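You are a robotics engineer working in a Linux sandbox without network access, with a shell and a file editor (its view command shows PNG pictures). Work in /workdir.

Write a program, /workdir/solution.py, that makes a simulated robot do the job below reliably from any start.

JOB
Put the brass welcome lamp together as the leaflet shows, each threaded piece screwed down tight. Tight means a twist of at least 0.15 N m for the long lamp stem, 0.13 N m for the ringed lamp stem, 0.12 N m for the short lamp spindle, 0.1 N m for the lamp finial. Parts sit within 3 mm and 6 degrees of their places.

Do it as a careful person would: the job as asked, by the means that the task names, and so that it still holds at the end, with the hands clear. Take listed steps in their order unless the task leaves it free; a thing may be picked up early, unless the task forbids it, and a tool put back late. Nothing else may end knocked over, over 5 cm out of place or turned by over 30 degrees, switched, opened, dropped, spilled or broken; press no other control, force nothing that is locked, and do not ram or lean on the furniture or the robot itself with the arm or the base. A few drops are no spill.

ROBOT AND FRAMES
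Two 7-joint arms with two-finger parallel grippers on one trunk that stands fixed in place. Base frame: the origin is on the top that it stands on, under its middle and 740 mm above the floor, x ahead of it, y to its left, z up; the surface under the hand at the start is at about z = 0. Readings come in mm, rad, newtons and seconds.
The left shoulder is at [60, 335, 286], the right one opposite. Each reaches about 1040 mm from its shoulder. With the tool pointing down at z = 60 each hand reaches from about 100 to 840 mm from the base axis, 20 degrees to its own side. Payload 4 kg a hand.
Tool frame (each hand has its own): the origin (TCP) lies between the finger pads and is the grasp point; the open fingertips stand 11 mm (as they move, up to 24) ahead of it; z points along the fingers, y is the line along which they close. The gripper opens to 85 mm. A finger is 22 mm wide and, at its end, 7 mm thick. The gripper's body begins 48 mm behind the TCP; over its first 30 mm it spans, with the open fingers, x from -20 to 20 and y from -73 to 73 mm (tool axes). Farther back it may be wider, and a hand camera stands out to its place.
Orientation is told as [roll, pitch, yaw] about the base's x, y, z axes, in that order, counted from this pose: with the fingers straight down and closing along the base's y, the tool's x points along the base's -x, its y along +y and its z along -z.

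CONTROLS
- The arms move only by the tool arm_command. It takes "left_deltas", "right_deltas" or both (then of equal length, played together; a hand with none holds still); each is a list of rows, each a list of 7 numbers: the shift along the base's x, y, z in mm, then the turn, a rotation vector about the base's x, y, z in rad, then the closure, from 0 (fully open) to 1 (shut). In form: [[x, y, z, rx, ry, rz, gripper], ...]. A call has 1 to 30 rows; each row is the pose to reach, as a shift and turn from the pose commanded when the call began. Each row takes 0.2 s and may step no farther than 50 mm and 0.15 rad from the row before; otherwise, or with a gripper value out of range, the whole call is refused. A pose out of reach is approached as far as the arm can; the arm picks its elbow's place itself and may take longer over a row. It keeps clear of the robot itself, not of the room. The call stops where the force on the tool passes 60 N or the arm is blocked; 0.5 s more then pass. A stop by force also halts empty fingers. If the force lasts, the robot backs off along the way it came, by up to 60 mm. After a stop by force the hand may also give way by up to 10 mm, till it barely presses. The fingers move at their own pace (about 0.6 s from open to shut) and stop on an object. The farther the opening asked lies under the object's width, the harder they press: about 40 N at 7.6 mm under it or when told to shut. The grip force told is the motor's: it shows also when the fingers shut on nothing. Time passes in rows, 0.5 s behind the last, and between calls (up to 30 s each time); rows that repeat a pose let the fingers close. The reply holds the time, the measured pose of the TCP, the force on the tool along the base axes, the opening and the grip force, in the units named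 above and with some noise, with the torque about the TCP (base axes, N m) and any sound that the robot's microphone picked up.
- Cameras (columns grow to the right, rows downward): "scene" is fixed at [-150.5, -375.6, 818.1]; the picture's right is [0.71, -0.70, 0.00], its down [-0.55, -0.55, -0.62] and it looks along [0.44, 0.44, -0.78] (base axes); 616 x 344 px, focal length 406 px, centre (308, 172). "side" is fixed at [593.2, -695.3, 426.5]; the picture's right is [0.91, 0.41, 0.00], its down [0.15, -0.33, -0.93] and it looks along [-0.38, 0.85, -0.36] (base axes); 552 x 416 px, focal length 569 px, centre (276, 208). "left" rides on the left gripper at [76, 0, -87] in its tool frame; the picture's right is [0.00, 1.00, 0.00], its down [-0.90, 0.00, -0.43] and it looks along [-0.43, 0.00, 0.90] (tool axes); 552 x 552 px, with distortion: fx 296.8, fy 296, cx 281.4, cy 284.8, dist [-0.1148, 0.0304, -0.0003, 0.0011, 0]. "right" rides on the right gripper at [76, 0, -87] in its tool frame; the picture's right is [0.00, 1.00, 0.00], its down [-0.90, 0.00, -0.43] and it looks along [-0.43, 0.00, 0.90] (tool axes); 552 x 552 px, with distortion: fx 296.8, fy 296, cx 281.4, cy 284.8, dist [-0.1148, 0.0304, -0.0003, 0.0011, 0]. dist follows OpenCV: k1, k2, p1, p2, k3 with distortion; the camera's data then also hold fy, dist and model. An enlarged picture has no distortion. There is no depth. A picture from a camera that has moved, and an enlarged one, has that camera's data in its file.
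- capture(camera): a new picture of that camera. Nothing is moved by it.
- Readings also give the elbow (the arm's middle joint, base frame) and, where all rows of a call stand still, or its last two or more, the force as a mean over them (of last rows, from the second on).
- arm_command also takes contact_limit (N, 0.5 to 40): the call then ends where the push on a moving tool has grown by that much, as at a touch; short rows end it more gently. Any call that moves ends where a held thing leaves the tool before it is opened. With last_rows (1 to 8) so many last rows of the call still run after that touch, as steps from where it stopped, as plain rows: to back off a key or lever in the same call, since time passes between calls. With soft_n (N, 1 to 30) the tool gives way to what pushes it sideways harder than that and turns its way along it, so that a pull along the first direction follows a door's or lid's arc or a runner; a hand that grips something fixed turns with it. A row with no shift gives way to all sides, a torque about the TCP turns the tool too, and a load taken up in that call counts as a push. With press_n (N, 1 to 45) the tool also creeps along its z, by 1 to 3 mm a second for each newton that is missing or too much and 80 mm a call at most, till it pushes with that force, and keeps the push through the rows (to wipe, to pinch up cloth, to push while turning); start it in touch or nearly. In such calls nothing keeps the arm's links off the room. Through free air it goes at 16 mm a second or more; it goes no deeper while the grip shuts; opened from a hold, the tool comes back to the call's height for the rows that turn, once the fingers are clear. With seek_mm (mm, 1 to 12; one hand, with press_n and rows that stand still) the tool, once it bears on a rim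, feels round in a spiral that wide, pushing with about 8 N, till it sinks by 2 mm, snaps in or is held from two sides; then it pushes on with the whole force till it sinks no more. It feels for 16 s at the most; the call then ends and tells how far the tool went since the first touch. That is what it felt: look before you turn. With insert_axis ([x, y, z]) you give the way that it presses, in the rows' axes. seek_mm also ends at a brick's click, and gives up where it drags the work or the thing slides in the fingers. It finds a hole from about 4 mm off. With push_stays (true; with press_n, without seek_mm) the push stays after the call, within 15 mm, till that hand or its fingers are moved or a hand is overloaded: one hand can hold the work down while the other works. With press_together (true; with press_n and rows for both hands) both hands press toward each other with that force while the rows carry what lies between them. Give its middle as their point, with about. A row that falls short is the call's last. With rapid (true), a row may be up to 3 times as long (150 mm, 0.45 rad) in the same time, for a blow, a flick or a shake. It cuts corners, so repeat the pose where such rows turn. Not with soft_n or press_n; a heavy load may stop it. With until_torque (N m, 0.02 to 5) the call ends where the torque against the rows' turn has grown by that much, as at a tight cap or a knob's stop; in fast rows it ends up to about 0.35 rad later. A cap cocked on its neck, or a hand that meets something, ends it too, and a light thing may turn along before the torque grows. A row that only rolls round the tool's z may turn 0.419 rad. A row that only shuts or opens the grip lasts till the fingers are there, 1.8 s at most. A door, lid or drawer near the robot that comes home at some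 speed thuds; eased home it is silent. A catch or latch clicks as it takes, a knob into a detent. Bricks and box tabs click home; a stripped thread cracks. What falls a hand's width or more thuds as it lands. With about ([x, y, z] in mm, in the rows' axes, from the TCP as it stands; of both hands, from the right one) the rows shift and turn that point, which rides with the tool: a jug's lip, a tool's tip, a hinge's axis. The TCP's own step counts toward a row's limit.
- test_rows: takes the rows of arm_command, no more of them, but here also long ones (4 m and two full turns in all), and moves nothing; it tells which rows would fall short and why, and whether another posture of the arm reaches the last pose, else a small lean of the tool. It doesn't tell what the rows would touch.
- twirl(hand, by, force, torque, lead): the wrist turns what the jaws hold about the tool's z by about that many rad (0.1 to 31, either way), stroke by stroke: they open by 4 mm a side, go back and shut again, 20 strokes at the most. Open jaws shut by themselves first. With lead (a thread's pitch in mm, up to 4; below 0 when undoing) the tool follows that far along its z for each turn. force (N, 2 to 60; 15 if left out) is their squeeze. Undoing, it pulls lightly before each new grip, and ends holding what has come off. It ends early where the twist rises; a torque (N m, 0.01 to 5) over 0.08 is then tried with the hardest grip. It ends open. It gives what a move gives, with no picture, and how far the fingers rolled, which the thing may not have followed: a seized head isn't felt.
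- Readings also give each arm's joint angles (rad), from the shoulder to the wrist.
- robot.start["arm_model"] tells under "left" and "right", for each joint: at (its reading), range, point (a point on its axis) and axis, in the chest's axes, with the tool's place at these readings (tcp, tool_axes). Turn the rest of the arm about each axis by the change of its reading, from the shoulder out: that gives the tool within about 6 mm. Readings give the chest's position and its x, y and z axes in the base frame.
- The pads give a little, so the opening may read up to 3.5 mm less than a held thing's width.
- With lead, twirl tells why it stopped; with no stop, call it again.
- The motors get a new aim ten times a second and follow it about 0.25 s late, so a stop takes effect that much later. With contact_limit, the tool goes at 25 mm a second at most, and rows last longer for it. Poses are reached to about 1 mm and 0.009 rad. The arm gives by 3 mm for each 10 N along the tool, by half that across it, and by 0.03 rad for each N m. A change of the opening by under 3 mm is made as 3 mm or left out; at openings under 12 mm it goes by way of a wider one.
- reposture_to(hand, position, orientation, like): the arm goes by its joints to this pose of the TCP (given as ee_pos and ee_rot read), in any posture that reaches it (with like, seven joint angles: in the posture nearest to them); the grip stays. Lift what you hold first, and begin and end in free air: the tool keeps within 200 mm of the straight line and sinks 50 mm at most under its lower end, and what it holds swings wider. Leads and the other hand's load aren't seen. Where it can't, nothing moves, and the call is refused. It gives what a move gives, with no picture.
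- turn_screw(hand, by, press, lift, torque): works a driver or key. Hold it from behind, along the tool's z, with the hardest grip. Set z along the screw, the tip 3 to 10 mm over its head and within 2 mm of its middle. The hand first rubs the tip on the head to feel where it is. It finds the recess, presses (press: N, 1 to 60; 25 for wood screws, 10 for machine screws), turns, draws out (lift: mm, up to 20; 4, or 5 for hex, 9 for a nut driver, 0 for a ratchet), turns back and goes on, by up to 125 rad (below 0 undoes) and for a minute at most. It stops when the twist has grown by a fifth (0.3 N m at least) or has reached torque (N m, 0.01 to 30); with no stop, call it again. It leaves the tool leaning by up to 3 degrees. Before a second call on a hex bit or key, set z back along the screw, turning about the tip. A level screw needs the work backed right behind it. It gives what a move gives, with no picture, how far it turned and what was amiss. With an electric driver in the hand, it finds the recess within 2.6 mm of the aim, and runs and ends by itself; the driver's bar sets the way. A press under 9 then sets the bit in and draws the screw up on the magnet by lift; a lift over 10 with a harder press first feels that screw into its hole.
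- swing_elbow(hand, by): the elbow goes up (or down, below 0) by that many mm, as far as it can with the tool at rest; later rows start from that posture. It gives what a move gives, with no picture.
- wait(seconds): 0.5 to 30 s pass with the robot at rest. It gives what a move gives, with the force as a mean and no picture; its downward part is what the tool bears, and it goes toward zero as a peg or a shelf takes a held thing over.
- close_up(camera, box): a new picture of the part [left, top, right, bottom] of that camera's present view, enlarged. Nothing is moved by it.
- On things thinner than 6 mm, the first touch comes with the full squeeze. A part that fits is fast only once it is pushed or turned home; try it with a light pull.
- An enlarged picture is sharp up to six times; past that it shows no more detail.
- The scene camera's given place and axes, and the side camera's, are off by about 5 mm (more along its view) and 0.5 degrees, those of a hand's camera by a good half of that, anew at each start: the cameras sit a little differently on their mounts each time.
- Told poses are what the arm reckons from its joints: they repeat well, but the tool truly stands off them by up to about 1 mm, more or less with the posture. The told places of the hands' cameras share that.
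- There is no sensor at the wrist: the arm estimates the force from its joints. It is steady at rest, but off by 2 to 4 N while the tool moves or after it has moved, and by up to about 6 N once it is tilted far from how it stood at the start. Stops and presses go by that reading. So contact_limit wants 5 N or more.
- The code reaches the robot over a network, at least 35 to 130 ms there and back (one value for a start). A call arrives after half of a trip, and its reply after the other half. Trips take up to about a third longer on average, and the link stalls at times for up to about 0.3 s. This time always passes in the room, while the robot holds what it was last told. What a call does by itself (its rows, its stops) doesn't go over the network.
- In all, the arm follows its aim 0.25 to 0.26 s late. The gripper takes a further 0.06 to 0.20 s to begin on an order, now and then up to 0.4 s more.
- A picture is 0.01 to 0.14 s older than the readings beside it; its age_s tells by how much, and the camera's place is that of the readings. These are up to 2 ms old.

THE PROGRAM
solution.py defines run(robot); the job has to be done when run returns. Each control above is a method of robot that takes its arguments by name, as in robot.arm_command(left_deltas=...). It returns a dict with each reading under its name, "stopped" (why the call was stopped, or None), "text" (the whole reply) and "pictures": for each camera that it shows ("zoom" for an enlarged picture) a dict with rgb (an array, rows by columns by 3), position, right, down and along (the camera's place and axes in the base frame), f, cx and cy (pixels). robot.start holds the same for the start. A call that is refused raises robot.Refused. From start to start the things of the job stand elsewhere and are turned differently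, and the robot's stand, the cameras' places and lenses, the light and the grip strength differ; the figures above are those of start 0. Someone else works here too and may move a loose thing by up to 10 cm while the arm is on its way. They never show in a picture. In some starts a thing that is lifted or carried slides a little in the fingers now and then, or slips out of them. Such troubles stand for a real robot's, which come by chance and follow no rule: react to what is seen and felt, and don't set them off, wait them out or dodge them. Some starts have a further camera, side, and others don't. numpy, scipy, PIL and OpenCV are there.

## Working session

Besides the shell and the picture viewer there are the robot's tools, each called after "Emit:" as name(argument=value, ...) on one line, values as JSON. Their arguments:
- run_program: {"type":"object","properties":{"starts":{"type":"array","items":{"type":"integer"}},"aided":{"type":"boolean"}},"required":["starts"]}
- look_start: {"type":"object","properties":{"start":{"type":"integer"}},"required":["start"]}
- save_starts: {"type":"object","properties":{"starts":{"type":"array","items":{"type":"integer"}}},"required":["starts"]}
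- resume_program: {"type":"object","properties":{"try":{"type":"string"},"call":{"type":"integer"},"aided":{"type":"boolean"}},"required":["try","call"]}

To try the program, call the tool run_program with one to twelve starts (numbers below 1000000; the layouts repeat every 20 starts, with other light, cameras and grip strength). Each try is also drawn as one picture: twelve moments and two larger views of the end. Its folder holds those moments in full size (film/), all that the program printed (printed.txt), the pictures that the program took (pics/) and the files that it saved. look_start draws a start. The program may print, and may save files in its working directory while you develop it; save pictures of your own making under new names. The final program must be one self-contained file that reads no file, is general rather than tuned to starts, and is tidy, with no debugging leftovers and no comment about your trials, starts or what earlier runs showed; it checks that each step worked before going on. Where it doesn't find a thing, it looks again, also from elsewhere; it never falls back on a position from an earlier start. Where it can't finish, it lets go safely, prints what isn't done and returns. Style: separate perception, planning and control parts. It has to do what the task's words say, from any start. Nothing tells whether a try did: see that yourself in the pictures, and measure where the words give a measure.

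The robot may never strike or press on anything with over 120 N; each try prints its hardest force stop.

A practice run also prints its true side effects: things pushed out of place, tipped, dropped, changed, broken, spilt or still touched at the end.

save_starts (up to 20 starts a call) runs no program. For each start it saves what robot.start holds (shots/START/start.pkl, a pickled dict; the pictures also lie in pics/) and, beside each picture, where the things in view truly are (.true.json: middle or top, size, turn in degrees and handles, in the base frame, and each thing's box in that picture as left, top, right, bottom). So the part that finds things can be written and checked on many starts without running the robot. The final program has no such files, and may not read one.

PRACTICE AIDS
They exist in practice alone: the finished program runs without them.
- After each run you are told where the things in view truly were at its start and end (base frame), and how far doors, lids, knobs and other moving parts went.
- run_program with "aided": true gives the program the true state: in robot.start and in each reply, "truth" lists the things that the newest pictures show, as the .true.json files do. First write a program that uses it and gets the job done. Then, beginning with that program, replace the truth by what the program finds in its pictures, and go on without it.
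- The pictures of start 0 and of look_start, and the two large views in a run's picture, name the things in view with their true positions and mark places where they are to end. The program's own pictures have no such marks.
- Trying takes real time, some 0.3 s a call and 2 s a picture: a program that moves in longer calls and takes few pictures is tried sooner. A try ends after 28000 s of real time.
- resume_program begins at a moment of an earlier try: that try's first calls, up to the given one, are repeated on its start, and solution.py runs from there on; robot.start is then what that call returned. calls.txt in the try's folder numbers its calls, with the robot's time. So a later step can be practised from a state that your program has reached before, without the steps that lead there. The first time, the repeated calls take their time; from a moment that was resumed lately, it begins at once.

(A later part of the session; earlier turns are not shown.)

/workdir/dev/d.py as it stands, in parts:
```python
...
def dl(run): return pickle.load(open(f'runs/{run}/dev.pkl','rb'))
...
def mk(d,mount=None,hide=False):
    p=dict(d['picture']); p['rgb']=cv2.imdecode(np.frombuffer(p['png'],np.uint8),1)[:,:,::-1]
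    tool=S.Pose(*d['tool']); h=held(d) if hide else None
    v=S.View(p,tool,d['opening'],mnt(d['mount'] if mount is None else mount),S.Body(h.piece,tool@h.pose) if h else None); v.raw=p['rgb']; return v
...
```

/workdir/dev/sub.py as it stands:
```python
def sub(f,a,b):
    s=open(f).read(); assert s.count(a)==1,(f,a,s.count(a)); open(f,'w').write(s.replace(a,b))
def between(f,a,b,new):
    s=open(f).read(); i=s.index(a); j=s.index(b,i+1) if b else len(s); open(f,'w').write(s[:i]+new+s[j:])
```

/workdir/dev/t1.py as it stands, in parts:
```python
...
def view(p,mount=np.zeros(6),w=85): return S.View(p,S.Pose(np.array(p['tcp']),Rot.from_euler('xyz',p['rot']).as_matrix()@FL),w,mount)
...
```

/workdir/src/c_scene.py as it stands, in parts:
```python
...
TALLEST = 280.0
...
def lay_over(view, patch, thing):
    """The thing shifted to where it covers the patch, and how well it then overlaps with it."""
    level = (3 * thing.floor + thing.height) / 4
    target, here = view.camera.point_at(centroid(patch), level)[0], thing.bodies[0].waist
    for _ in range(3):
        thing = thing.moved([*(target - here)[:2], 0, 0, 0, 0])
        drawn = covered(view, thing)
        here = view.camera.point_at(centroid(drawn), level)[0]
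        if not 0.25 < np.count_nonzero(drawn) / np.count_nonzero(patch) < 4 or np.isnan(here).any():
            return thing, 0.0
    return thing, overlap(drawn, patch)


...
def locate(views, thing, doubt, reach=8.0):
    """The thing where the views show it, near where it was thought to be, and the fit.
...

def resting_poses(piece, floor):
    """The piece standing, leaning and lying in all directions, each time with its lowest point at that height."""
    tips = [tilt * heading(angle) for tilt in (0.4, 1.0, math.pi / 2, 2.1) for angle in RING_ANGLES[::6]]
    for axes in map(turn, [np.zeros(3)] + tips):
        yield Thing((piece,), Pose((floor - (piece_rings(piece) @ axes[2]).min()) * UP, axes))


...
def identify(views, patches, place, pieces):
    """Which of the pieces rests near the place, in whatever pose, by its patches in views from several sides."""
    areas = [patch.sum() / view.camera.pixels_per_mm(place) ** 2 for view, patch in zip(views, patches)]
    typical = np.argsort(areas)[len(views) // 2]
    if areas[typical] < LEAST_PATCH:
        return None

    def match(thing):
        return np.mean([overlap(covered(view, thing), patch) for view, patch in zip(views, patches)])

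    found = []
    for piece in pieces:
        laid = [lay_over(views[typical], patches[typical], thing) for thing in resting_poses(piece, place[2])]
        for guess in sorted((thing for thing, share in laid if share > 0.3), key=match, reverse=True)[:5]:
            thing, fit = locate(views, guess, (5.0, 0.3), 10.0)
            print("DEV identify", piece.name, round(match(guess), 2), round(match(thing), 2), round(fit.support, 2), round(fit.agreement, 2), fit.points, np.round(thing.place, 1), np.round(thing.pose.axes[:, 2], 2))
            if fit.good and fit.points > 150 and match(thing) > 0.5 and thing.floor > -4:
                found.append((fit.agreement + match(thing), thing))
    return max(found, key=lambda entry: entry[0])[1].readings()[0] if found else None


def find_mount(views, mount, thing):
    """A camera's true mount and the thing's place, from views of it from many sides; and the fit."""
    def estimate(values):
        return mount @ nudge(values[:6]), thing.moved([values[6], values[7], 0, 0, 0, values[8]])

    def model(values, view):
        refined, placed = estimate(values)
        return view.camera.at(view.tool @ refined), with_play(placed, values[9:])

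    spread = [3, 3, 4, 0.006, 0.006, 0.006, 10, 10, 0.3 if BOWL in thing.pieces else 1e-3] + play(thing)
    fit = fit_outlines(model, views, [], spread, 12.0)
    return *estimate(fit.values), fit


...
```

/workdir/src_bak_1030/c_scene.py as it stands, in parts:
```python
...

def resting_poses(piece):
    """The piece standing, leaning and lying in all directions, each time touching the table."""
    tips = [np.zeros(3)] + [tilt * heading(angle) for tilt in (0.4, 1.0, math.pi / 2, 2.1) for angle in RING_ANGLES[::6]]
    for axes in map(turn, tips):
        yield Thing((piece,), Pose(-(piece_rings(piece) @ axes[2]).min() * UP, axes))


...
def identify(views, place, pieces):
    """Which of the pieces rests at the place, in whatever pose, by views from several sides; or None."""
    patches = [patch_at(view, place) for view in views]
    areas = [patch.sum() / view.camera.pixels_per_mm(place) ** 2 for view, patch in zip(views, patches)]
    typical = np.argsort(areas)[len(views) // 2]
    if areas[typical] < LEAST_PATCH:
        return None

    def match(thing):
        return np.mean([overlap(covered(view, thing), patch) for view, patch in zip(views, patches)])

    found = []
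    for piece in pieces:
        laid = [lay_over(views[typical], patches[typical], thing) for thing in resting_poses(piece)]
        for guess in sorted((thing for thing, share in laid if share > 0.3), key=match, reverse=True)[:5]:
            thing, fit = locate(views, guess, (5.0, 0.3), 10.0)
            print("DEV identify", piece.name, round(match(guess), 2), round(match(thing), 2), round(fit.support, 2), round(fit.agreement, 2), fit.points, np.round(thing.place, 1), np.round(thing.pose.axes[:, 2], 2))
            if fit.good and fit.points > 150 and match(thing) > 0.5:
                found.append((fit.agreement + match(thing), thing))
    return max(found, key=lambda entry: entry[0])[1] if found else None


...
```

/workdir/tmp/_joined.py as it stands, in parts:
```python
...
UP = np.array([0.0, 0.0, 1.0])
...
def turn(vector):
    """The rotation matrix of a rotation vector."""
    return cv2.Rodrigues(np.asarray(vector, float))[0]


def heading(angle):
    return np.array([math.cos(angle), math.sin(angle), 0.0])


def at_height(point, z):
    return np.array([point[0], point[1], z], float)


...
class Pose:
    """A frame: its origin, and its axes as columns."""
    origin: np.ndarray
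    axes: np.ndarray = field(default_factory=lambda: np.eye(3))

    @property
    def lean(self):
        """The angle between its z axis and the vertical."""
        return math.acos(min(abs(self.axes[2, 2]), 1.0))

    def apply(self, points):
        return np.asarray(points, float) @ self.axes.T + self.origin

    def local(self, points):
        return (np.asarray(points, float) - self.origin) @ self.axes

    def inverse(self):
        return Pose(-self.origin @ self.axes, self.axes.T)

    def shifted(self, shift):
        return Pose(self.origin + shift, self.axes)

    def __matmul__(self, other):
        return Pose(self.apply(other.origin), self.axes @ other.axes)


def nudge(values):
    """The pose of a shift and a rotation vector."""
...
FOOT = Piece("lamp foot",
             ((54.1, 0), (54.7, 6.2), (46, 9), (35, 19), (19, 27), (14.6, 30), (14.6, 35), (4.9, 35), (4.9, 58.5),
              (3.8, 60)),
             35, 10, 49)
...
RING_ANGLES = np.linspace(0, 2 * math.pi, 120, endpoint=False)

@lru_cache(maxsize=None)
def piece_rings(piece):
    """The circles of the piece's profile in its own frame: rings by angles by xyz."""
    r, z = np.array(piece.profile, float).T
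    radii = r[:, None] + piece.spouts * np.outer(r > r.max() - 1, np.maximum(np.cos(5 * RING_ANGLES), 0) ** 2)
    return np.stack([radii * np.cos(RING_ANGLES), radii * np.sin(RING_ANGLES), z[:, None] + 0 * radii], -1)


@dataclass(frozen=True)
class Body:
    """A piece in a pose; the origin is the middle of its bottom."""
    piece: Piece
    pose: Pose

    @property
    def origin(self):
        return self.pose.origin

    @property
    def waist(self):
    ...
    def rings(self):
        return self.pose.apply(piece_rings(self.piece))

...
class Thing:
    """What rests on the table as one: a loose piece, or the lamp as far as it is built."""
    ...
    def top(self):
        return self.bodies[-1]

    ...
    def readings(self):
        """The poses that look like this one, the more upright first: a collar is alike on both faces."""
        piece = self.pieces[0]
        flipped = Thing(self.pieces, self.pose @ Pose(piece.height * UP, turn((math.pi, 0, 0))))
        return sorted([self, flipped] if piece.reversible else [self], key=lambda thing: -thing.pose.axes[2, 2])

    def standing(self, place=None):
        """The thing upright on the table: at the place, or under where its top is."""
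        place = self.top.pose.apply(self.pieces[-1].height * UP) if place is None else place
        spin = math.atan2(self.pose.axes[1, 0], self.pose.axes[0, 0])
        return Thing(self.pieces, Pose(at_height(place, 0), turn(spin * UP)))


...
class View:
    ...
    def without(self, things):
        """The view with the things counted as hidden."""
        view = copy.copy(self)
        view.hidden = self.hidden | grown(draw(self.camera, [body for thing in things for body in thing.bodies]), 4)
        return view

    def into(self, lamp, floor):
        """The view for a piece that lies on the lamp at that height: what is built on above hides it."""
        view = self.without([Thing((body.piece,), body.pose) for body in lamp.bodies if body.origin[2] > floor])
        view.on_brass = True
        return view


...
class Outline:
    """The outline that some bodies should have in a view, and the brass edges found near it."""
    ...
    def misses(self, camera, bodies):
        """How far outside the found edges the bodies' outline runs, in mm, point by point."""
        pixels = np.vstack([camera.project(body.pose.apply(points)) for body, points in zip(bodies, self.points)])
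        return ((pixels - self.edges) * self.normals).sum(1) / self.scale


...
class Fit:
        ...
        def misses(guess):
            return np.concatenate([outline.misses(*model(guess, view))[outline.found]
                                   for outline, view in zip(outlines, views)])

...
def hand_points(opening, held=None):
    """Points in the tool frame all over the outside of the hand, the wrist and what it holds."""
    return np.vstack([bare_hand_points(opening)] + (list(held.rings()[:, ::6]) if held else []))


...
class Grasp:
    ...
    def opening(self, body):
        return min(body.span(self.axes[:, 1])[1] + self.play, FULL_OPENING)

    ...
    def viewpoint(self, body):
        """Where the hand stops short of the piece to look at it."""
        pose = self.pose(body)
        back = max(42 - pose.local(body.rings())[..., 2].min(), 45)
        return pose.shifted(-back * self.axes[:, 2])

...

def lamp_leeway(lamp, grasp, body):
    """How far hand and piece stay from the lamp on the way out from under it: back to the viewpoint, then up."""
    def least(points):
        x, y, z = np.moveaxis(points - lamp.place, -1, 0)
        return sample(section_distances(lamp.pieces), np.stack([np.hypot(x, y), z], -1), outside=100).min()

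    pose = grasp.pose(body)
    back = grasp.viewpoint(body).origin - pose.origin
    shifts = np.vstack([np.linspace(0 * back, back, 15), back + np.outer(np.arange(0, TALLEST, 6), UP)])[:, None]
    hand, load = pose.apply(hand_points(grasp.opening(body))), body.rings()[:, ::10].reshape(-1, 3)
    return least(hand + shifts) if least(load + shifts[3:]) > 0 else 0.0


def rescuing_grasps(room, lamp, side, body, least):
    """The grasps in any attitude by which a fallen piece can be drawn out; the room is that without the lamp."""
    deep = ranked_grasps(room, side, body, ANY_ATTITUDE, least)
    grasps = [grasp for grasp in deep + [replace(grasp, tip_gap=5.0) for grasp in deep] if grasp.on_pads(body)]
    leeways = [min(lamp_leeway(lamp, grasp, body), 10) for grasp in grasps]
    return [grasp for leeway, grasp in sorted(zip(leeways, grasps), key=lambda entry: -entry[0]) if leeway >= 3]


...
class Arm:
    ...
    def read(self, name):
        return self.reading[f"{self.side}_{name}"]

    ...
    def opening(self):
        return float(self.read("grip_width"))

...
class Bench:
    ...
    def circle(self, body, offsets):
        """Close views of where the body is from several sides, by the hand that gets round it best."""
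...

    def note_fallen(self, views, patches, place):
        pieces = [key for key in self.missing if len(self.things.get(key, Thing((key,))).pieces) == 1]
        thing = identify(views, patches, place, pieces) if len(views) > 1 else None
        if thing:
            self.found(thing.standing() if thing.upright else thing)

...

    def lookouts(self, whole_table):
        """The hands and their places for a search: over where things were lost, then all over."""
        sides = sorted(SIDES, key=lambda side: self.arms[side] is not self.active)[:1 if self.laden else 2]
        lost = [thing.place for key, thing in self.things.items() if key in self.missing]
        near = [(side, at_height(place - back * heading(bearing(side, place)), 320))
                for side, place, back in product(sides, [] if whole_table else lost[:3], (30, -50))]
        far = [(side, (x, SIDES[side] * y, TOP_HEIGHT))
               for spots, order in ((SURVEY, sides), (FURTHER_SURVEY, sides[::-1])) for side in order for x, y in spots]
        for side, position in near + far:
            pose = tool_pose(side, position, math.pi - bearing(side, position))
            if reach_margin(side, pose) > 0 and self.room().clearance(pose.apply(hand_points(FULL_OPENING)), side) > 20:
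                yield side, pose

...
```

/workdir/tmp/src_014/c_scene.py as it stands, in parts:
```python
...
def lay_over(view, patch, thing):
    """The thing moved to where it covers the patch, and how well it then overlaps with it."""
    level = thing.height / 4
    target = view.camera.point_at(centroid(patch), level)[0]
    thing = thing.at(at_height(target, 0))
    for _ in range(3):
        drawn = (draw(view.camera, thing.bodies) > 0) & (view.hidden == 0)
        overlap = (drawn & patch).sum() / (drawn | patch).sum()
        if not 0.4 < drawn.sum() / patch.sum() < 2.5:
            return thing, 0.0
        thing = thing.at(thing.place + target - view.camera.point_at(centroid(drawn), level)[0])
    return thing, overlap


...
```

View /workdir/tmp/m1.png

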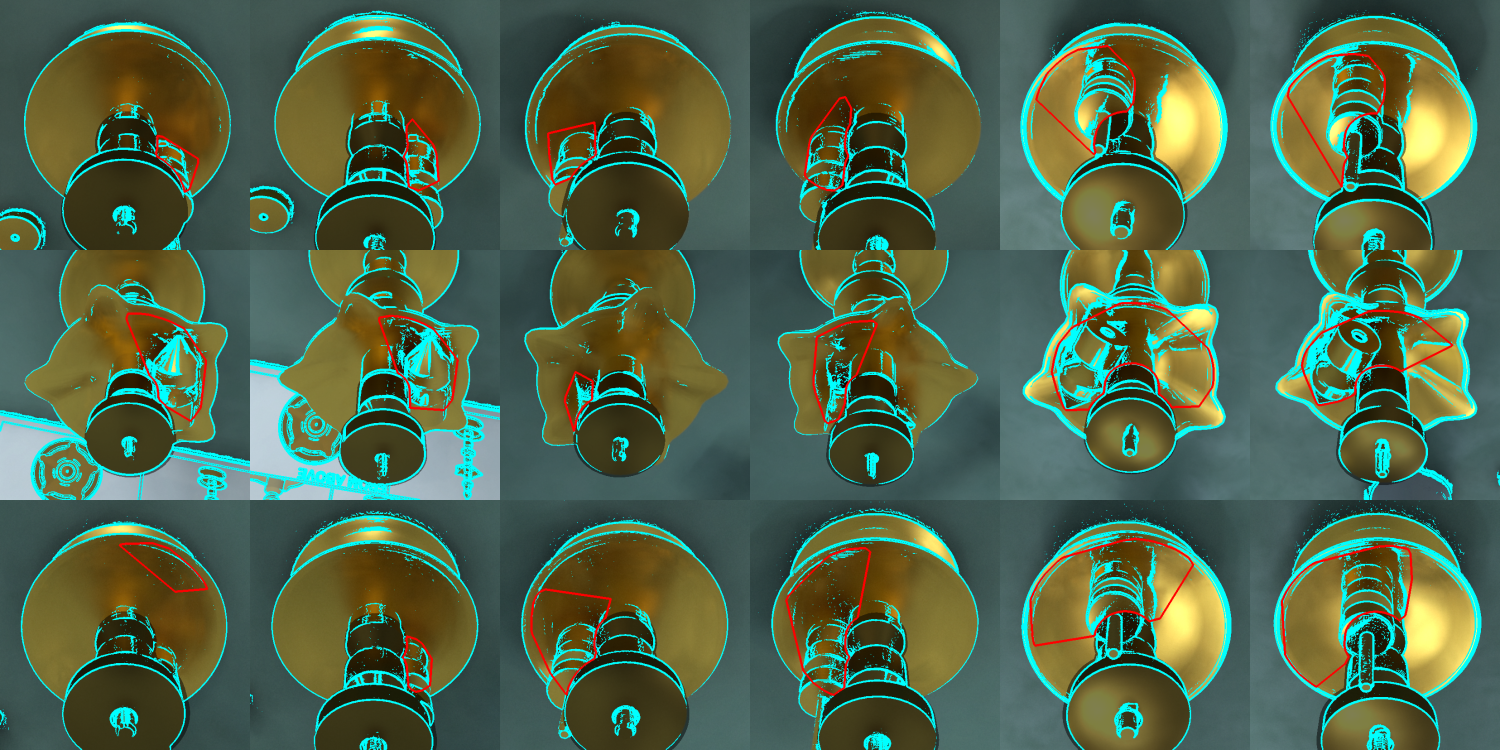

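```bash
cd /workdir && python3 - <<'E'
import sys; sys.path.insert(0,'dev')
from sub import sub,between
a,b,c,d,f,g,h=['src/'+x+'.py' for x in 'a_head b_see c_scene d_plan f_arm g_bench h_job'.split()]
# back to the plain identify
old=open('src_bak_1030/c_scene.py').read()
between(c,'def resting_poses(piece, floor):','def find_mount',old[old.index('def resting_poses(piece):'):old.index('def find_mount')])
sub(c,'''    tips = [np.zeros(3)] + [tilt * heading(angle) for tilt in (0.4, 1.0, math.pi / 2, 2.1) for angle in RING_ANGLES[::6]]
    for axes in map(turn, tips):''','''    tips = [tilt * heading(angle) for tilt in (0.4, 1.0, math.pi / 2, 2.1) for angle in RING_ANGLES[::6]]
    for axes in map(turn, [np.zeros(3)] + tips):''')
sub(c,'and match(thing) > 0.5:','and match(thing) > 0.5 and thing.floor > -4:')
sub(c,'level = (3 * thing.floor + thing.height) / 4','level = thing.height / 4')
sub(c,'''def find_mount''','''def perches(lamp, vessel, piece):
    """The poses in which the piece may rest in the lamp's dish or bowl: standing, or lying in any direction."""
    (inner, low), (outer, high) = vessel.piece.profile[3], vessel.piece.profile[2]
    slope = turn((0, -math.atan2(high - low, outer - inner), 0))
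    lying = [turn(math.pi / 2 * heading(angle)) for angle in RING_ANGLES[::10]] if piece.lead else []
    for axes in [np.eye(3)] + lying:
        middle = Pose(at_height(lamp.place, vessel.origin[2]), slope @ axes) @ Pose(-piece.waist * UP * (axes[2, 2] < 0.5))
        fitting = []
        for out in np.arange(inner + 10, outer - 6, 5):
            tried = (middle.shifted((out, 0, lift)) for lift in np.arange(low, high + piece.radius + 4, 1.5))
            fitting += islice((pose for pose in tried if distance_from(lamp, Body(piece, pose).rings()) > 0), 1)
        for pose, angle in product(fitting[:4 if axes[2, 2] > 0.5 else 2], RING_ANGLES[::4]):
            yield Thing((piece,), Pose(lamp.place, turn(angle * UP)) @ pose.shifted(-lamp.place))


def find_perched(views, lamp, vessel, pieces):
    """Which of the pieces rests in the lamp's dish or bowl, by views from several sides; or None."""
    def promise(thing):
        outlines = [Outline(view, view.camera, thing.bodies, 2.0) for view in views]
        hits = [outline.found & (np.abs(outline.misses(view.camera, thing.bodies)) < 2) for outline, view in zip(outlines, views)]
        return sum(each.sum() for each in hits) / (sum(map(len, hits)) + 100)

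    found = []
    for piece in pieces:
        for guess in sorted(perches(lamp, vessel, piece), key=promise, reverse=True)[:10]:
            thing, fit = locate(views, guess, (3.0, 0.15), 4.0)
            print("DEV perched", piece.name, round(promise(guess), 2), round(fit.support, 2), round(fit.agreement, 2), fit.points, np.round(thing.top.pose.apply(piece.height / 2 * UP), 1), np.round(thing.pose.axes[:, 2], 2))
            if fit.good and fit.points > 150 and fit.support > 0.55:
                found.append((fit.support, thing))
    return max(found, key=lambda entry: entry[0])[1] if found else None


def find_mount''')
between(d,'@lru_cache(maxsize=None)\ndef section_distances','def rescuing_grasps','''def lamp_leeway(lamp, grasp, body):
    """How far hand and piece stay from the lamp on the way out from under it: back to the viewpoint, then up."""
    pose = grasp.pose(body)
    back = grasp.viewpoint(body).origin - pose.origin
    shifts = np.vstack([np.linspace(0 * back, back, 15), back + np.outer(np.arange(0, TALLEST, 6), UP)])[:, None]
    hand, load = pose.apply(hand_points(grasp.opening(body))), body.rings()[:, ::10].reshape(-1, 3)
    return distance_from(lamp, hand + shifts) if distance_from(lamp, load + shifts[3:]) > 0 else 0.0


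''')
s=open(a).read()
s+='''

@lru_cache(maxsize=None)
def section_distances(pieces):
    """For each height and radius, the distance from the pieces as they sit on one another."""
    solid = np.zeros((400, 200), np.uint8)
    for body in Thing(pieces).bodies:
        profile = np.array(body.piece.profile) + (0, body.origin[2])
        cv2.fillPoly(solid, [np.round([(0, profile[0, 1]), *profile, (0, profile[-1, 1])]).astype(np.int32)], 1)
        if body.piece.spouts:
            cv2.polylines(solid, [np.round([profile[1], profile[2] + (body.piece.spouts, 0)]).astype(np.int32)], False, 1)
    return cv2.distanceTransform(1 - solid, cv2.DIST_L2, 5)


def distance_from(lamp, points):
    """How far the nearest of the points is from the lamp."""
    x, y, z = np.moveaxis(points - lamp.place, -1, 0)
    return map_coordinates(section_distances(lamp.pieces), [z, np.hypot(x, y)], order=0, cval=100).min()
'''
open(a,'w').write(s)
between(g,'    def note_fallen(self','    def lookouts','''    @property
    def lost_pieces(self):
        """The missing things that are single pieces."""
        return [key for key in self.missing if len(self.things.get(key, Thing((key,))).pieces) == 1]

    def study(self, place):
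        """Looks from several sides at brass that doesn't stand like a piece, to see if one has fallen there."""
        views = self.circle(Body(FOOT, Pose(at_height(place, 0))), [(76, 0, 130), (10, 0, 130)])
        thing = len(views) > 1 and identify([view.without(self.known) for view in views], place, self.lost_pieces)
        if thing:
            thing = thing.readings()[0]
            self.found(thing.standing() if thing.upright else thing)

    def study_vessel(self, vessel):
        """Looks from several sides into the lamp's dish or bowl, to see if a piece has fallen into it."""
        height = max(self.lamp.height + 45, 150)
        views = [view.into(self.lamp, vessel.origin[2]) for view in self.circle(vessel, [(-30, 0, height), (-90, 0, height)])]
        thing = len(views) > 1 and find_perched(views, self.lamp, vessel, self.lost_pieces)
        if thing:
            self.found(thing)

''')
E
cat > tmp/p.py <<'E'
import sys; sys.path.insert(0,'dev')
from d import *
for run,name in eval(sys.argv[1]):
    D=dl(run); V=D['views']
    c=[(i,d) for i,d in enumerate(V) if 'study_vessel' in d['tag'] and 'calib' not in d['tag']][:6]
    lamp=thing(c[0][1],'lamp foot'); vessel=[b for b in lamp.bodies if b.piece in (S.DISH,S.BOWL)][-1]
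    views=[mk(d).into(lamp,vessel.origin[2]) for i,d in c]; t0=time.time()
    print(run,len(list(S.perches(lamp,vessel,name))),round(time.time()-t0,1)); t=S.find_perched(views,lamp,vessel,[name]); print(t is not None,round(time.time()-t0,1))
E
python3 tmp/p.py "[('027_start1',S.RINGED_STEM),('027_start2',S.FINIAL),('027_start9',S.RINGED_STEM)]" | sed 's/DEV perched.*\(stem\|finial\)//'
```

```text
027_start1 720 0.2
 0.53 0.77 0.82 291 [263.1 212.2  82.6] [ 0.01 -0.02  1.  ]
 0.42 0.32 0.6 176 [298.9 189.7  88.1] [-0.12 -0.01  0.99]
 0.38 0.31 0.5 239 [264.9 215.2  55.1] [-0.68 -0.72 -0.1 ]
 0.37 0.43 0.7 117 [269.1 204.8  87.4] [ 0.01 -0.18  0.98]
 0.37 0.44 0.69 168 [269.5 211.3  79.6] [-0.07 -0.32  0.94]
 0.36 0.31 0.48 228 [262.9 212.5  60. ] [-0.66 -0.71 -0.25]
 0.36 0.48 0.68 212 [265.  215.3  81.8] [-0.07 -0.13  0.99]
 0.34 0.29 0.4 136 [274.1 223.1  86.5] [-0.05 -0.2   0.98]
 0.33 0.25 0.47 185 [271.9 212.8  54.9] [-0.84 -0.52 -0.13]
 0.33 0.29 0.66 246 [262.  211.6  60.1] [ 0.99 -0.1  -0.04]
True 18.0
027_start2 660 0.1
 0.53 0.45 0.67 241 [289.  -45.  195.9] [0.84 0.54 0.04]
 0.51 0.46 0.69 233 [285.  -46.2 195.6] [0.73 0.68 0.13]
 0.5 0.4 0.56 242 [292.7 -41.1 196.5] [-0.85 -0.51 -0.16]
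 0.5 0.5 0.73 253 [282.2 -47.7 195.2] [-0.95 -0.23 -0.19]
 0.5 0.41 0.64 218 [284.1 -44.6 197.6] [-0.99 -0.04  0.17]
 0.49 0.46 0.67 198 [293.  -41.3 193.9] [ 0.03 -0.33  0.94]
 0.49 0.47 0.61 268 [294.3 -39.  191.9] [0.73 0.67 0.13]
 0.48 0.45 0.68 176 [274.4 -53.  196.2] [ 0.36 -0.28  0.89]
 0.47 0.48 0.7 178 [278.6 -51.2 195.4] [ 0.36 -0.41  0.84]
 0.47 0.38 0.62 211 [280.  -45.4 193. ] [ 0.45  0.89 -0.05]
False 9.2
027_start9 720 0.1
 0.48 0.53 0.71 147 [335.8  84.3  91.6] [ 0.   -0.21  0.98]
 0.48 0.5 0.65 197 [337.8  92.8  82.1] [-0.14 -0.12  0.98]
 0.44 0.47 0.61 201 [338.7  95.1  79.5] [-0.2  -0.14  0.97]
 0.38 0.35 0.43 152 [341.3  98.5  90.8] [-0.16 -0.21  0.96]
 0.37 0.28 0.51 236 [338.4  92.8  55.6] [-0.95 -0.31 -0.05]
 0.37 0.29 0.42 193 [349.9 110.6  64.4] [0.46 0.87 0.15]
 0.37 0.3 0.52 229 [334.8  94.3  55.1] [-0.86 -0.51 -0.07]
 0.36 0.29 0.52 170 [361.1  61.8  85.8] [-0.22 -0.02  0.98]
 0.35 0.33 0.48 172 [310.1  99.7  85. ] [-0.05 -0.17  0.98]
 0.34 0.27 0.45 238 [346.1 103.8  60.1] [ 0.98  0.18 -0.02]
False 15.1
```

```bash
cd /workdir && ls && wc -l src/*.py clean_1030.py && ls dev && ls runs 2>/dev/null | tail -5
```

```text
clean_1030.py
dev
pics
runs
shots
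solution.py
src
src_bak_0615
src_bak_0915
src_bak_1030
start0
tmp
   252 src/a_head.py
   256 src/b_see.py
   240 src/c_scene.py
   395 src/d_plan.py
   201 src/f_arm.py
   243 src/g_bench.py
   352 src/h_job.py
  1808 clean_1030.py
  3747 total
bowlshape.py
build.py
bundle.py
d.py
drops.py
drops2.py
hooks.py
layouts.pkl
lib0.py
load.py
ls_truth.py
lying.py
mc.py
mont.py
profiles.py
rect.py
scenes0.png
scenes1.png
stats.py
sub.py
t.py
t1.py
t2.py
t3.py
t4.py
v.png
v2.png
x_orbit.py
027_start4
027_start5
027_start6
027_start8
027_start9
```

```bash
cd /workdir && cat src/a_head.py src/b_see.py
```

```text
"""Puts the brass welcome lamp together with a two-armed robot.

The file has four parts: the lamp's pieces as the leaflet shows them, perception (outlines in the
hand cameras), planning (reach and clearance) and control (the arms and the steps of the job).
Lengths are in mm, angles in rad, and places in the robot's base frame.
"""
import copy
import math
from dataclasses import dataclass, field, replace
from functools import lru_cache
from itertools import islice, product

import cv2
import numpy as np
from scipy.ndimage import map_coordinates, maximum_filter
from scipy.spatial.transform import Rotation

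UP = np.array([0.0, 0.0, 1.0])


class Trouble(Exception):
    """A step did not work out; the text says how."""


class Drop(Trouble):
    """A piece has left the hand."""

    def __init__(self, load):
        super().__init__(f"the {load.piece.name} has slipped out of the hand")
        self.load = load


def wrap(angle):
    return (angle + math.pi) % (2 * math.pi) - math.pi


def turn(vector):
    """The rotation matrix of a rotation vector."""
    return cv2.Rodrigues(np.asarray(vector, float))[0]


def heading(angle):
    return np.array([math.cos(angle), math.sin(angle), 0.0])


def at_height(point, z):
    return np.array([point[0], point[1], z], float)


def gap(a, b):
    """The distance between two places as seen from above."""
    return math.hypot(a[0] - b[0], a[1] - b[1])


@dataclass(frozen=True)
class Pose:
    """A frame: its origin, and its axes as columns."""
    origin: np.ndarray
    axes: np.ndarray = field(default_factory=lambda: np.eye(3))

    @property
    def lean(self):
        """The angle between its z axis and the vertical."""
        return math.acos(min(abs(self.axes[2, 2]), 1.0))

    def apply(self, points):
        return np.asarray(points, float) @ self.axes.T + self.origin

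    def local(self, points):
        return (np.asarray(points, float) - self.origin) @ self.axes

    def inverse(self):
        return Pose(-self.origin @ self.axes, self.axes.T)

    def shifted(self, shift):
        return Pose(self.origin + shift, self.axes)

    def __matmul__(self, other):
        return Pose(self.apply(other.origin), self.axes @ other.axes)


def nudge(values):
    """The pose of a shift and a rotation vector."""
    return Pose(np.array(values[:3], float), turn(values[3:]))


# --------------------------------------------------------------------------------------------------
# The lamp's pieces
# --------------------------------------------------------------------------------------------------

@dataclass(frozen=True, eq=False)
class Piece:
    """A turned brass piece. Its profile runs from the bottom up as (radius, height) pairs."""
    name: str
    profile: tuple
    shoulder: float         # height of the face that the next piece sits on
    grip_width: float
    waist: float            # height at which the pads bear on it
    lead: float = 0.0       # pitch of the thread that it is screwed onto; 0 if it only slips on
    twist: float = 0.0      # N m from which it counts as tight
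    spouts: float = 0.0     # how far its five spouts stand out from the rim
    reversible: bool = False

    @property
    def radius(self):
        return max(r for r, _ in self.profile) + self.spouts

    @property
    def height(self):
        return max(z for _, z in self.profile)


FOOT = Piece("lamp foot",
             ((54.1, 0), (54.7, 6.2), (46, 9), (35, 19), (19, 27), (14.6, 30), (14.6, 35), (4.9, 35), (4.9, 58.5),
              (3.8, 60)),
             35, 10, 49)
DISH = Piece("lamp drip dish",
             ((14.5, 0), (57.2, 7.7), (58.2, 10.8), (14.5, 4), (14.5, 16)),
             16, 29, 16.5)
LONG_STEM = Piece("long lamp stem",
                  ((15.8, 0), (15.9, 5.9), (8.5, 17.6), (14.8, 25.3), (14.9, 42.1), (7.8, 50.5), (12.9, 55.2),
                   (12.7, 59), (3.9, 59), (3.9, 78.5), (3.1, 80)),
                  59, 29.6, 30, lead=1.5, twist=0.15)
WIDE_COLLAR = Piece("wide lamp collar",
                    ((6, 0), (24.9, 1.3), (25.1, 10.5), (6, 12)),
                    12, 50, 8, reversible=True)
RINGED_STEM = Piece("ringed lamp stem",
                    ((13.6, 0), (13.9, 4.9), (9.8, 13.9), (12.7, 17.1), (12.8, 29.3), (8, 32), (8, 35), (12.8, 38.5),
                     (12.7, 48), (3, 48), (3, 78.8), (2.2, 80)),
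                    48, 26, 28, lead=1.25, twist=0.13)
BOWL = Piece("lamp oil bowl",
             ((25, 0), (43.1, 15.7), (43.1, 16.2), (11.5, 4), (11.5, 23)),
             23, 24, 19, spouts=11)
SPINDLE = Piece("short lamp spindle",
                ((11.9, 0), (11.8, 15.9), (7, 21), (7, 24), (9.8, 26.7), (10.1, 29), (2.45, 29), (2.5, 47.8),
                 (1.6, 49)),
                29, 24, 15, lead=1.0, twist=0.12)
SMALL_COLLAR = Piece("small lamp collar",
                     ((4, 0), (17.9, 1.4), (18, 9.5), (4, 11)),
                     11, 36, 8, reversible=True)
FINIAL = Piece("lamp finial",
               ((10.9, 0), (10.9, 14), (6.9, 17.8), (11.6, 25.1), (10.9, 32), (1.1, 47)),
               47, 23.5, 15, lead=0.8, twist=0.10)
PIECES = (FOOT, DISH, LONG_STEM, WIDE_COLLAR, RINGED_STEM, BOWL, SPINDLE, SMALL_COLLAR, FINIAL)


def seat_height(piece):
    """The height of the piece's bottom in the finished lamp."""
    return float(sum(lower.shoulder for lower in PIECES[:PIECES.index(piece)]))


RING_ANGLES = np.linspace(0, 2 * math.pi, 120, endpoint=False)


@lru_cache(maxsize=None)
def piece_rings(piece):
    """The circles of the piece's profile in its own frame: rings by angles by xyz."""
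    r, z = np.array(piece.profile, float).T
    radii = r[:, None] + piece.spouts * np.outer(r > r.max() - 1, np.maximum(np.cos(5 * RING_ANGLES), 0) ** 2)
    return np.stack([radii * np.cos(RING_ANGLES), radii * np.sin(RING_ANGLES), z[:, None] + 0 * radii], -1)


@dataclass(frozen=True)
class Body:
    """A piece in a pose; the origin is the middle of its bottom."""
    piece: Piece
    pose: Pose

    @property
    def origin(self):
        return self.pose.origin

    @property
    def waist(self):
        return self.pose.apply(self.piece.waist * UP)

    def rings(self):
        return self.pose.apply(piece_rings(self.piece))

    def span(self, closing):
        """The middle and the width of what fingers bear on that close along a direction: its waist, or its ends."""
        if abs(closing @ self.pose.axes[:, 2]) > 0.7:
            return self.pose.apply(self.piece.height / 2 * UP), self.piece.height
        return self.waist, self.piece.grip_width


@dataclass(frozen=True)
class Thing:
    """What rests on the table as one: a loose piece, or the lamp as far as it is built."""
    pieces: tuple           # from the bottom up
    pose: Pose = Pose(np.zeros(3))

    @property
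    def place(self):
        return self.pose.origin

    @property
    def bodies(self):
        seats = np.cumsum([0] + [piece.shoulder for piece in self.pieces[:-1]])
        return [Body(piece, self.pose @ Pose(seat * UP)) for piece, seat in zip(self.pieces, seats)]

    @property
    def top(self):
        return self.bodies[-1]

    @property
    def height(self):
        """Of its highest point over the table."""
        return max(body.rings()[..., 2].max() for body in self.bodies)

    @property
    def floor(self):
        """The height of its lowest point."""
        return self.bodies[0].rings()[..., 2].min()

    @property
    def upright(self):
        return self.pose.axes[2, 2] > math.cos(0.05) and abs(self.place[2]) < 2.5

    def moved(self, values):
        """The thing shifted, and turned about its origin by a rotation vector."""
        return Thing(self.pieces, Pose(self.place + values[:3], turn(values[3:6]) @ self.pose.axes))

    def readings(self):
        """The poses that look like this one, the more upright first: a collar is alike on both faces."""
        piece = self.pieces[0]
        flipped = Thing(self.pieces, self.pose @ Pose(piece.height * UP, turn((math.pi, 0, 0))))
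        return sorted([self, flipped] if piece.reversible else [self], key=lambda thing: -thing.pose.axes[2, 2])

    def standing(self, place=None):
        """The thing upright on the table: at the place, or under where its top is."""
        place = self.top.pose.apply(self.pieces[-1].height * UP) if place is None else place
        spin = math.atan2(self.pose.axes[1, 0], self.pose.axes[0, 0])
        return Thing(self.pieces, Pose(at_height(place, 0), turn(spin * UP)))


@lru_cache(maxsize=None)
def section_distances(pieces):
    """For each height and radius, the distance from the pieces as they sit on one another."""
    solid = np.zeros((400, 200), np.uint8)
    for body in Thing(pieces).bodies:
        profile = np.array(body.piece.profile) + (0, body.origin[2])
        cv2.fillPoly(solid, [np.round([(0, profile[0, 1]), *profile, (0, profile[-1, 1])]).astype(np.int32)], 1)
        if body.piece.spouts:
            cv2.polylines(solid, [np.round([profile[1], profile[2] + (body.piece.spouts, 0)]).astype(np.int32)], False, 1)
    return cv2.distanceTransform(1 - solid, cv2.DIST_L2, 5)


def distance_from(lamp, points):
    """How far the nearest of the points is from the lamp."""
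    x, y, z = np.moveaxis(points - lamp.place, -1, 0)
    return map_coordinates(section_distances(lamp.pieces), [z, np.hypot(x, y)], order=0, cval=100).min()


# --------------------------------------------------------------------------------------------------
# Perception
# --------------------------------------------------------------------------------------------------

PICTURE_SIZE = 552
BRASS_LEVEL = 0.08          # (red - blue) / sum: brass lies above this, the table and the hands below
EDGE_NOISE = 0.25


def fingertip_reach(opening):
    """How far the fingertips stand ahead of the grasp point."""
    return float(np.interp(opening, (0, 17, 25, 38, 51, 68, 85), (23.9, 24.1, 23.8, 22.6, 20.7, 16.7, 11)))


def hand_boxes(opening):
    """The fingers and the palm as boxes (x from, to, y from, to, z from, to) in the tool frame."""
    half, tip = opening / 2, fingertip_reach(opening)
    finger = ((-11, 11, half, half + 8, tip - 14, tip), (-11, 11, half, half + 15, tip - 42, tip - 14),
              (-20, 20, half, half + 35, -58, tip - 42))
    mirrored = tuple((x0, x1, -y1, -y0, z0, z1) for x0, x1, y0, y1, z0, z1 in finger)
    return finger + mirrored + ((-20, 20, -73, 73, -78, -58),)


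def box_corners(box):
    return np.array([(x, y, z) for x in box[0:2] for y in box[2:4] for z in box[4:6]], float)


@dataclass(frozen=True)
class Camera:
    """A camera's lens and its pose, whose axes are the picture's right, down and along."""
    pose: Pose
    focal: np.ndarray
    centre: np.ndarray
    distortion: np.ndarray

    @staticmethod
    def of(picture):
        axes = np.array([picture["right"], picture["down"], picture["along"]], float).T
        return Camera(Pose(np.array(picture["position"], float), axes),
                      np.array([picture["f"], picture.get("fy", picture["f"])], float),
                      np.array([picture["cx"], picture["cy"]], float),
                      np.array(picture.get("dist", np.zeros(5)), float))

    def at(self, pose):
        return replace(self, pose=pose)

    def project(self, points):
        local = self.pose.local(points)
        flat = np.clip(local[..., :2] / np.maximum(local[..., 2:], 1.0), -2, 2)
        x, y = flat[..., 0], flat[..., 1]
        k1, k2, p1, p2, k3 = self.distortion
        rr = x * x + y * y
        scale = 1 + rr * (k1 + rr * (k2 + rr * k3))
        bent = np.stack([x * scale + 2 * p1 * x * y + p2 * (rr + 2 * x * x),
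                         y * scale + 2 * p2 * x * y + p1 * (rr + 2 * y * y)], -1)
        return bent * self.focal + self.centre

    def point_at(self, pixels, z):
        """Where the rays through the pixels meet the level plane at height z (NaN if they don't)."""
        bent = (np.asarray(pixels, float).reshape(-1, 1, 2) - self.centre) / self.focal
        flat = cv2.undistortPoints(bent, np.eye(3), self.distortion)[:, 0]
        rays = np.column_stack([flat, np.ones(len(flat))]) @ self.pose.axes.T
        fall = np.where(rays[:, 2] < -0.05, rays[:, 2], np.nan)
        return self.pose.origin + rays * ((z - self.pose.origin[2]) / fall)[:, None]

    def pixels_per_mm(self, point):
        return self.focal[0] / max(self.pose.local(point)[2], 1.0)


def fill_hull(image, pixels, value=1):
    hull = cv2.convexHull(np.round(pixels.reshape(-1, 2) * 16).astype(np.int32))
    cv2.fillConvexPoly(image, hull, value, shift=4)


def draw(camera, bodies):
    """The pixels that the bodies cover."""
    mask = np.zeros((PICTURE_SIZE, PICTURE_SIZE), np.uint8)
    for body in bodies:
        rings = camera.project(body.rings())
        if body.piece.spouts:
            for ring in rings:
                cv2.fillPoly(mask, [np.round(ring * 16).astype(np.int32)], 1, shift=4)
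            rings = rings[:, np.cos(5 * RING_ANGLES) <= 0]
        for lower in range(len(rings) - 1):
            fill_hull(mask, rings[lower:lower + 2])
    return mask


def grown(mask, pixels):
    return cv2.dilate(mask.astype(np.uint8), cv2.getStructuringElement(cv2.MORPH_ELLIPSE, (2 * pixels + 1,) * 2)) > 0


def sample(image, pixels, order=0, outside=0):
    return map_coordinates(image, [pixels[..., 1], pixels[..., 0]], order=order, cval=outside)


class View:
    """A picture from a hand's camera, whose mount is its pose in the tool frame."""

    def __init__(self, picture, tool, opening, mount, held=None):
        self.camera = Camera.of(picture).at(tool @ mount)
        self.tool = tool
        self.on_brass = False           # whether outlines are sought against other brass, too
        self.rgb = cv2.GaussianBlur(picture["rgb"].astype(np.float32), (0, 0), 0.8)
        self.brassiness = (self.rgb[..., 0] - self.rgb[..., 2]) / (self.rgb.sum(2) + 6)
        self.shade = np.log(self.rgb.sum(2) + 20)
        self.hidden = draw(self.camera, [held] if held else [])
        for box in hand_boxes(opening):
            fill_hull(self.hidden, self.camera.project(tool.apply(box_corners(box))))

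    def without(self, things):
        """The view with the things counted as hidden."""
        view = copy.copy(self)
        view.hidden = self.hidden | grown(draw(self.camera, [body for thing in things for body in thing.bodies]), 4)
        return view

    def into(self, lamp, floor):
        """The view for a piece that lies on the lamp at that height: what is built on above hides it."""
        view = self.without([Thing((body.piece,), body.pose) for body in lamp.bodies if body.origin[2] > floor])
        view.on_brass = True
        return view


def contour_points(body, eye):
    """Points where the piece's surface turns away from the eye, and the contour's direction there.

    Both are in the piece's own frame. They lie on its circles and on the flanks between them.
    """
    eye = body.pose.local(eye)
    profile = np.array(body.piece.profile, float)
    steps = np.diff(np.vstack([(0, profile[0, 1]), profile, (0, profile[-1, 1])]), axis=0)
    normals = np.column_stack([steps[:, 1], -steps[:, 0]])
    distance, bearing = math.hypot(eye[0], eye[1]), math.atan2(eye[1], eye[0])
    rings = piece_rings(body.piece)
    along_rings = np.roll(rings, -1, 1) - np.roll(rings, 1, 1)
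    eye_out = distance * np.cos(RING_ANGLES - bearing)
    points, directions = [], []
    for i, (r, z) in enumerate(profile):
        facing = normals[i:i + 2, :1] * (eye_out - r) + normals[i:i + 2, 1:] * (eye[2] - z)
        stride = int(np.clip(round(24 / r), 1, 8))
        chosen = np.flatnonzero((facing[0] * facing[1] < 0) & (np.arange(len(RING_ANGLES)) % stride == 0))
        points.append(rings[i, chosen])
        directions.append(along_rings[i, chosen])
    for (r, z), step, (outward, upward) in zip(profile[:-1], steps[1:-1], normals[1:-1]):
        cosine = (r * outward - upward * (eye[2] - z)) / (outward * distance) if outward * distance else 2
        if abs(cosine) < 1 and not body.piece.spouts:
            shares = np.linspace(0, 1, int(np.linalg.norm(step) * distance / np.linalg.norm(eye)) + 2)[1:-1, None]
            for side in (-1, 1):
                radial = heading(bearing + side * math.acos(cosine))
                flank = step[0] * radial + step[1] * UP
                points.append(r * radial + z * UP + shares * flank)
                directions.append(np.tile(flank, (len(shares), 1)))
    directions = np.vstack(directions)
    return np.vstack(points), directions / np.linalg.norm(directions, axis=1, keepdims=True)


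class Outline:
    """The outline that some bodies should have in a view, and the brass edges found near it."""

    def __init__(self, view, camera, bodies, reach):
        mask = draw(camera, bodies)
        self.points, owners, pixels, normals = [], [], [], []
        for index, body in enumerate(bodies):
            points, directions = contour_points(body, camera.pose.origin)
            here = camera.project(body.pose.apply(points))
            along = camera.project(body.pose.apply(points + 0.05 * directions)) - here
            across = along[:, ::-1] * (1, -1) / np.maximum(np.linalg.norm(along, axis=1, keepdims=True), 1e-9)
            outward = sample(mask, here - 2 * across).astype(int) - sample(mask, here + 2 * across)
            clear = sum(sample(view.hidden, here + step * across, outside=1) for step in (-4, 0, 4)) == 0
            keep = (outward != 0) & clear
            self.points.append(points[keep])
            owners.append(np.full(keep.sum(), index))
            pixels.append(here[keep])
            normals.append(across[keep] * outward[keep, None])
        self.owner, pixels, self.normals = np.concatenate(owners), np.vstack(pixels), np.vstack(normals)
        self.scale = np.array([camera.pixels_per_mm(body.pose.apply(body.piece.height / 2 * UP))
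                               for body in bodies])[self.owner]
        self._find_edges(view, pixels, reach)

    def _find_edges(self, view, pixels, reach):
        """An edge is where the brass colour ends; a step in the shade tells its place more closely."""
        span = math.ceil(max(reach * self.scale.max(initial=1), 2)) + 3
        offsets = np.arange(-span, span + 1.0)
        lines = pixels[:, None] + offsets[:, None] * self.normals[:, None]
        colour, shade = (sample(image, lines, 1, np.nan) for image in (view.brassiness, view.shade))
        fading = np.nan_to_num(colour[:, :-4] - colour[:, 4:])
        step = np.nan_to_num(np.abs(shade[:, 1:-3] - shade[:, 3:-1]))
        strength = np.maximum(fading, 0) + np.clip(fading / 0.05, view.on_brass, 1) * step
        peaks = (strength[:, 1:-1] >= np.maximum(strength[:, :-2], strength[:, 2:])) & (strength[:, 1:-1] > 0.06)
        peaks &= (colour[:, 1:-5] > BRASS_LEVEL - 0.15) & ((colour[:, 5:-1] < BRASS_LEVEL + 0.03) | view.on_brass)
        best = np.argmax(peaks * strength[:, 1:-1] / (1 + (2 * offsets[3:-3] / span) ** 2), axis=1)
        rows = np.arange(len(pixels))
        before, peak, after = (strength[rows, best + k] for k in range(3))
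        fraction = 0.5 * (after - before) / np.maximum(2 * peak - before - after, 1e-6)
        self.found = peaks[rows, best]
        self.edges = pixels + (offsets[best + 3] + np.where(self.found, fraction, 0))[:, None] * self.normals
        self.backed = ~self.found & (colour[:, span:].min(axis=1) > BRASS_LEVEL)

    def misses(self, camera, bodies):
        """How far outside the found edges the bodies' outline runs, in mm, point by point."""
        pixels = np.vstack([camera.project(body.pose.apply(points)) for body, points in zip(bodies, self.points)])
        return ((pixels - self.edges) * self.normals).sum(1) / self.scale


@dataclass
class Fit:
    """The best values of a model, and how much of its outline the pictures bear out."""
    values: np.ndarray
    support: float      # share of the visible outline that lies on a brass edge
    agreement: float    # the same, leaving out where other brass lies behind the outline
    points: int         # how many of its points do
    matched: int        # how many points of all the bodies do

    @property
    def good(self):
        return self.points >= 12 and self.support > 0.35 and self.agreement > 0.75


def fit_outlines(model, views, start, spread, reach=6.0, slack=0.5, only=None):
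    """Fits model(values, view) -> (camera, bodies) to the brass edges in the views.

    start (0 where it is left out) and spread are what is known of the values beforehand, reach is
    how far off the outline may be at first, and slack how far in the end. With only, the body of
    that index alone judges the fit.
    """
    start, spread = np.pad(np.array(start, float), (0, len(spread) - len(start))), np.array(spread, float)
    values = start.copy()
    while reach > 0.3:
        outlines = [Outline(view, *model(values, view), reach) for view in views]

        def misses(guess):
            return np.concatenate([outline.misses(*model(guess, view))[outline.found]
                                   for outline, view in zip(outlines, views)])

        now = misses(values)
        slopes = np.column_stack([(misses(values + change) - now) * 100 for change in np.diag(spread / 100)])
        step = np.zeros(len(values))
        for _ in range(6):
            trust = 1 / (1 + ((now + slopes @ step) / (0.5 * reach)) ** 2) ** 2
            weighted = slopes.T * trust / EDGE_NOISE ** 2
            step = -np.linalg.solve(weighted @ slopes + np.eye(len(values)), weighted @ now + (values - start) / spread)
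        values = values + step * spread
        reach *= 0.7
    close, backed, owner = [], [], []
    for view in views:
        camera, bodies = model(values, view)
        outline = Outline(view, camera, bodies, 1.4 * slack)
        close.append(outline.found & (np.abs(outline.misses(camera, bodies)) < np.maximum(slack, 1.5 / outline.scale)))
        backed.append(outline.backed)
        owner.append(outline.owner)
    close, backed, owner = map(np.concatenate, (close, backed, owner))
    judged = np.ones(len(owner), bool) if only is None else owner == only
    points, visible, against_table = int(close[judged].sum()), judged.sum(), (judged & ~backed).sum()
    return Fit(values, points / max(visible, 1), points / max(against_table, 1), points, int(close.sum()))
```

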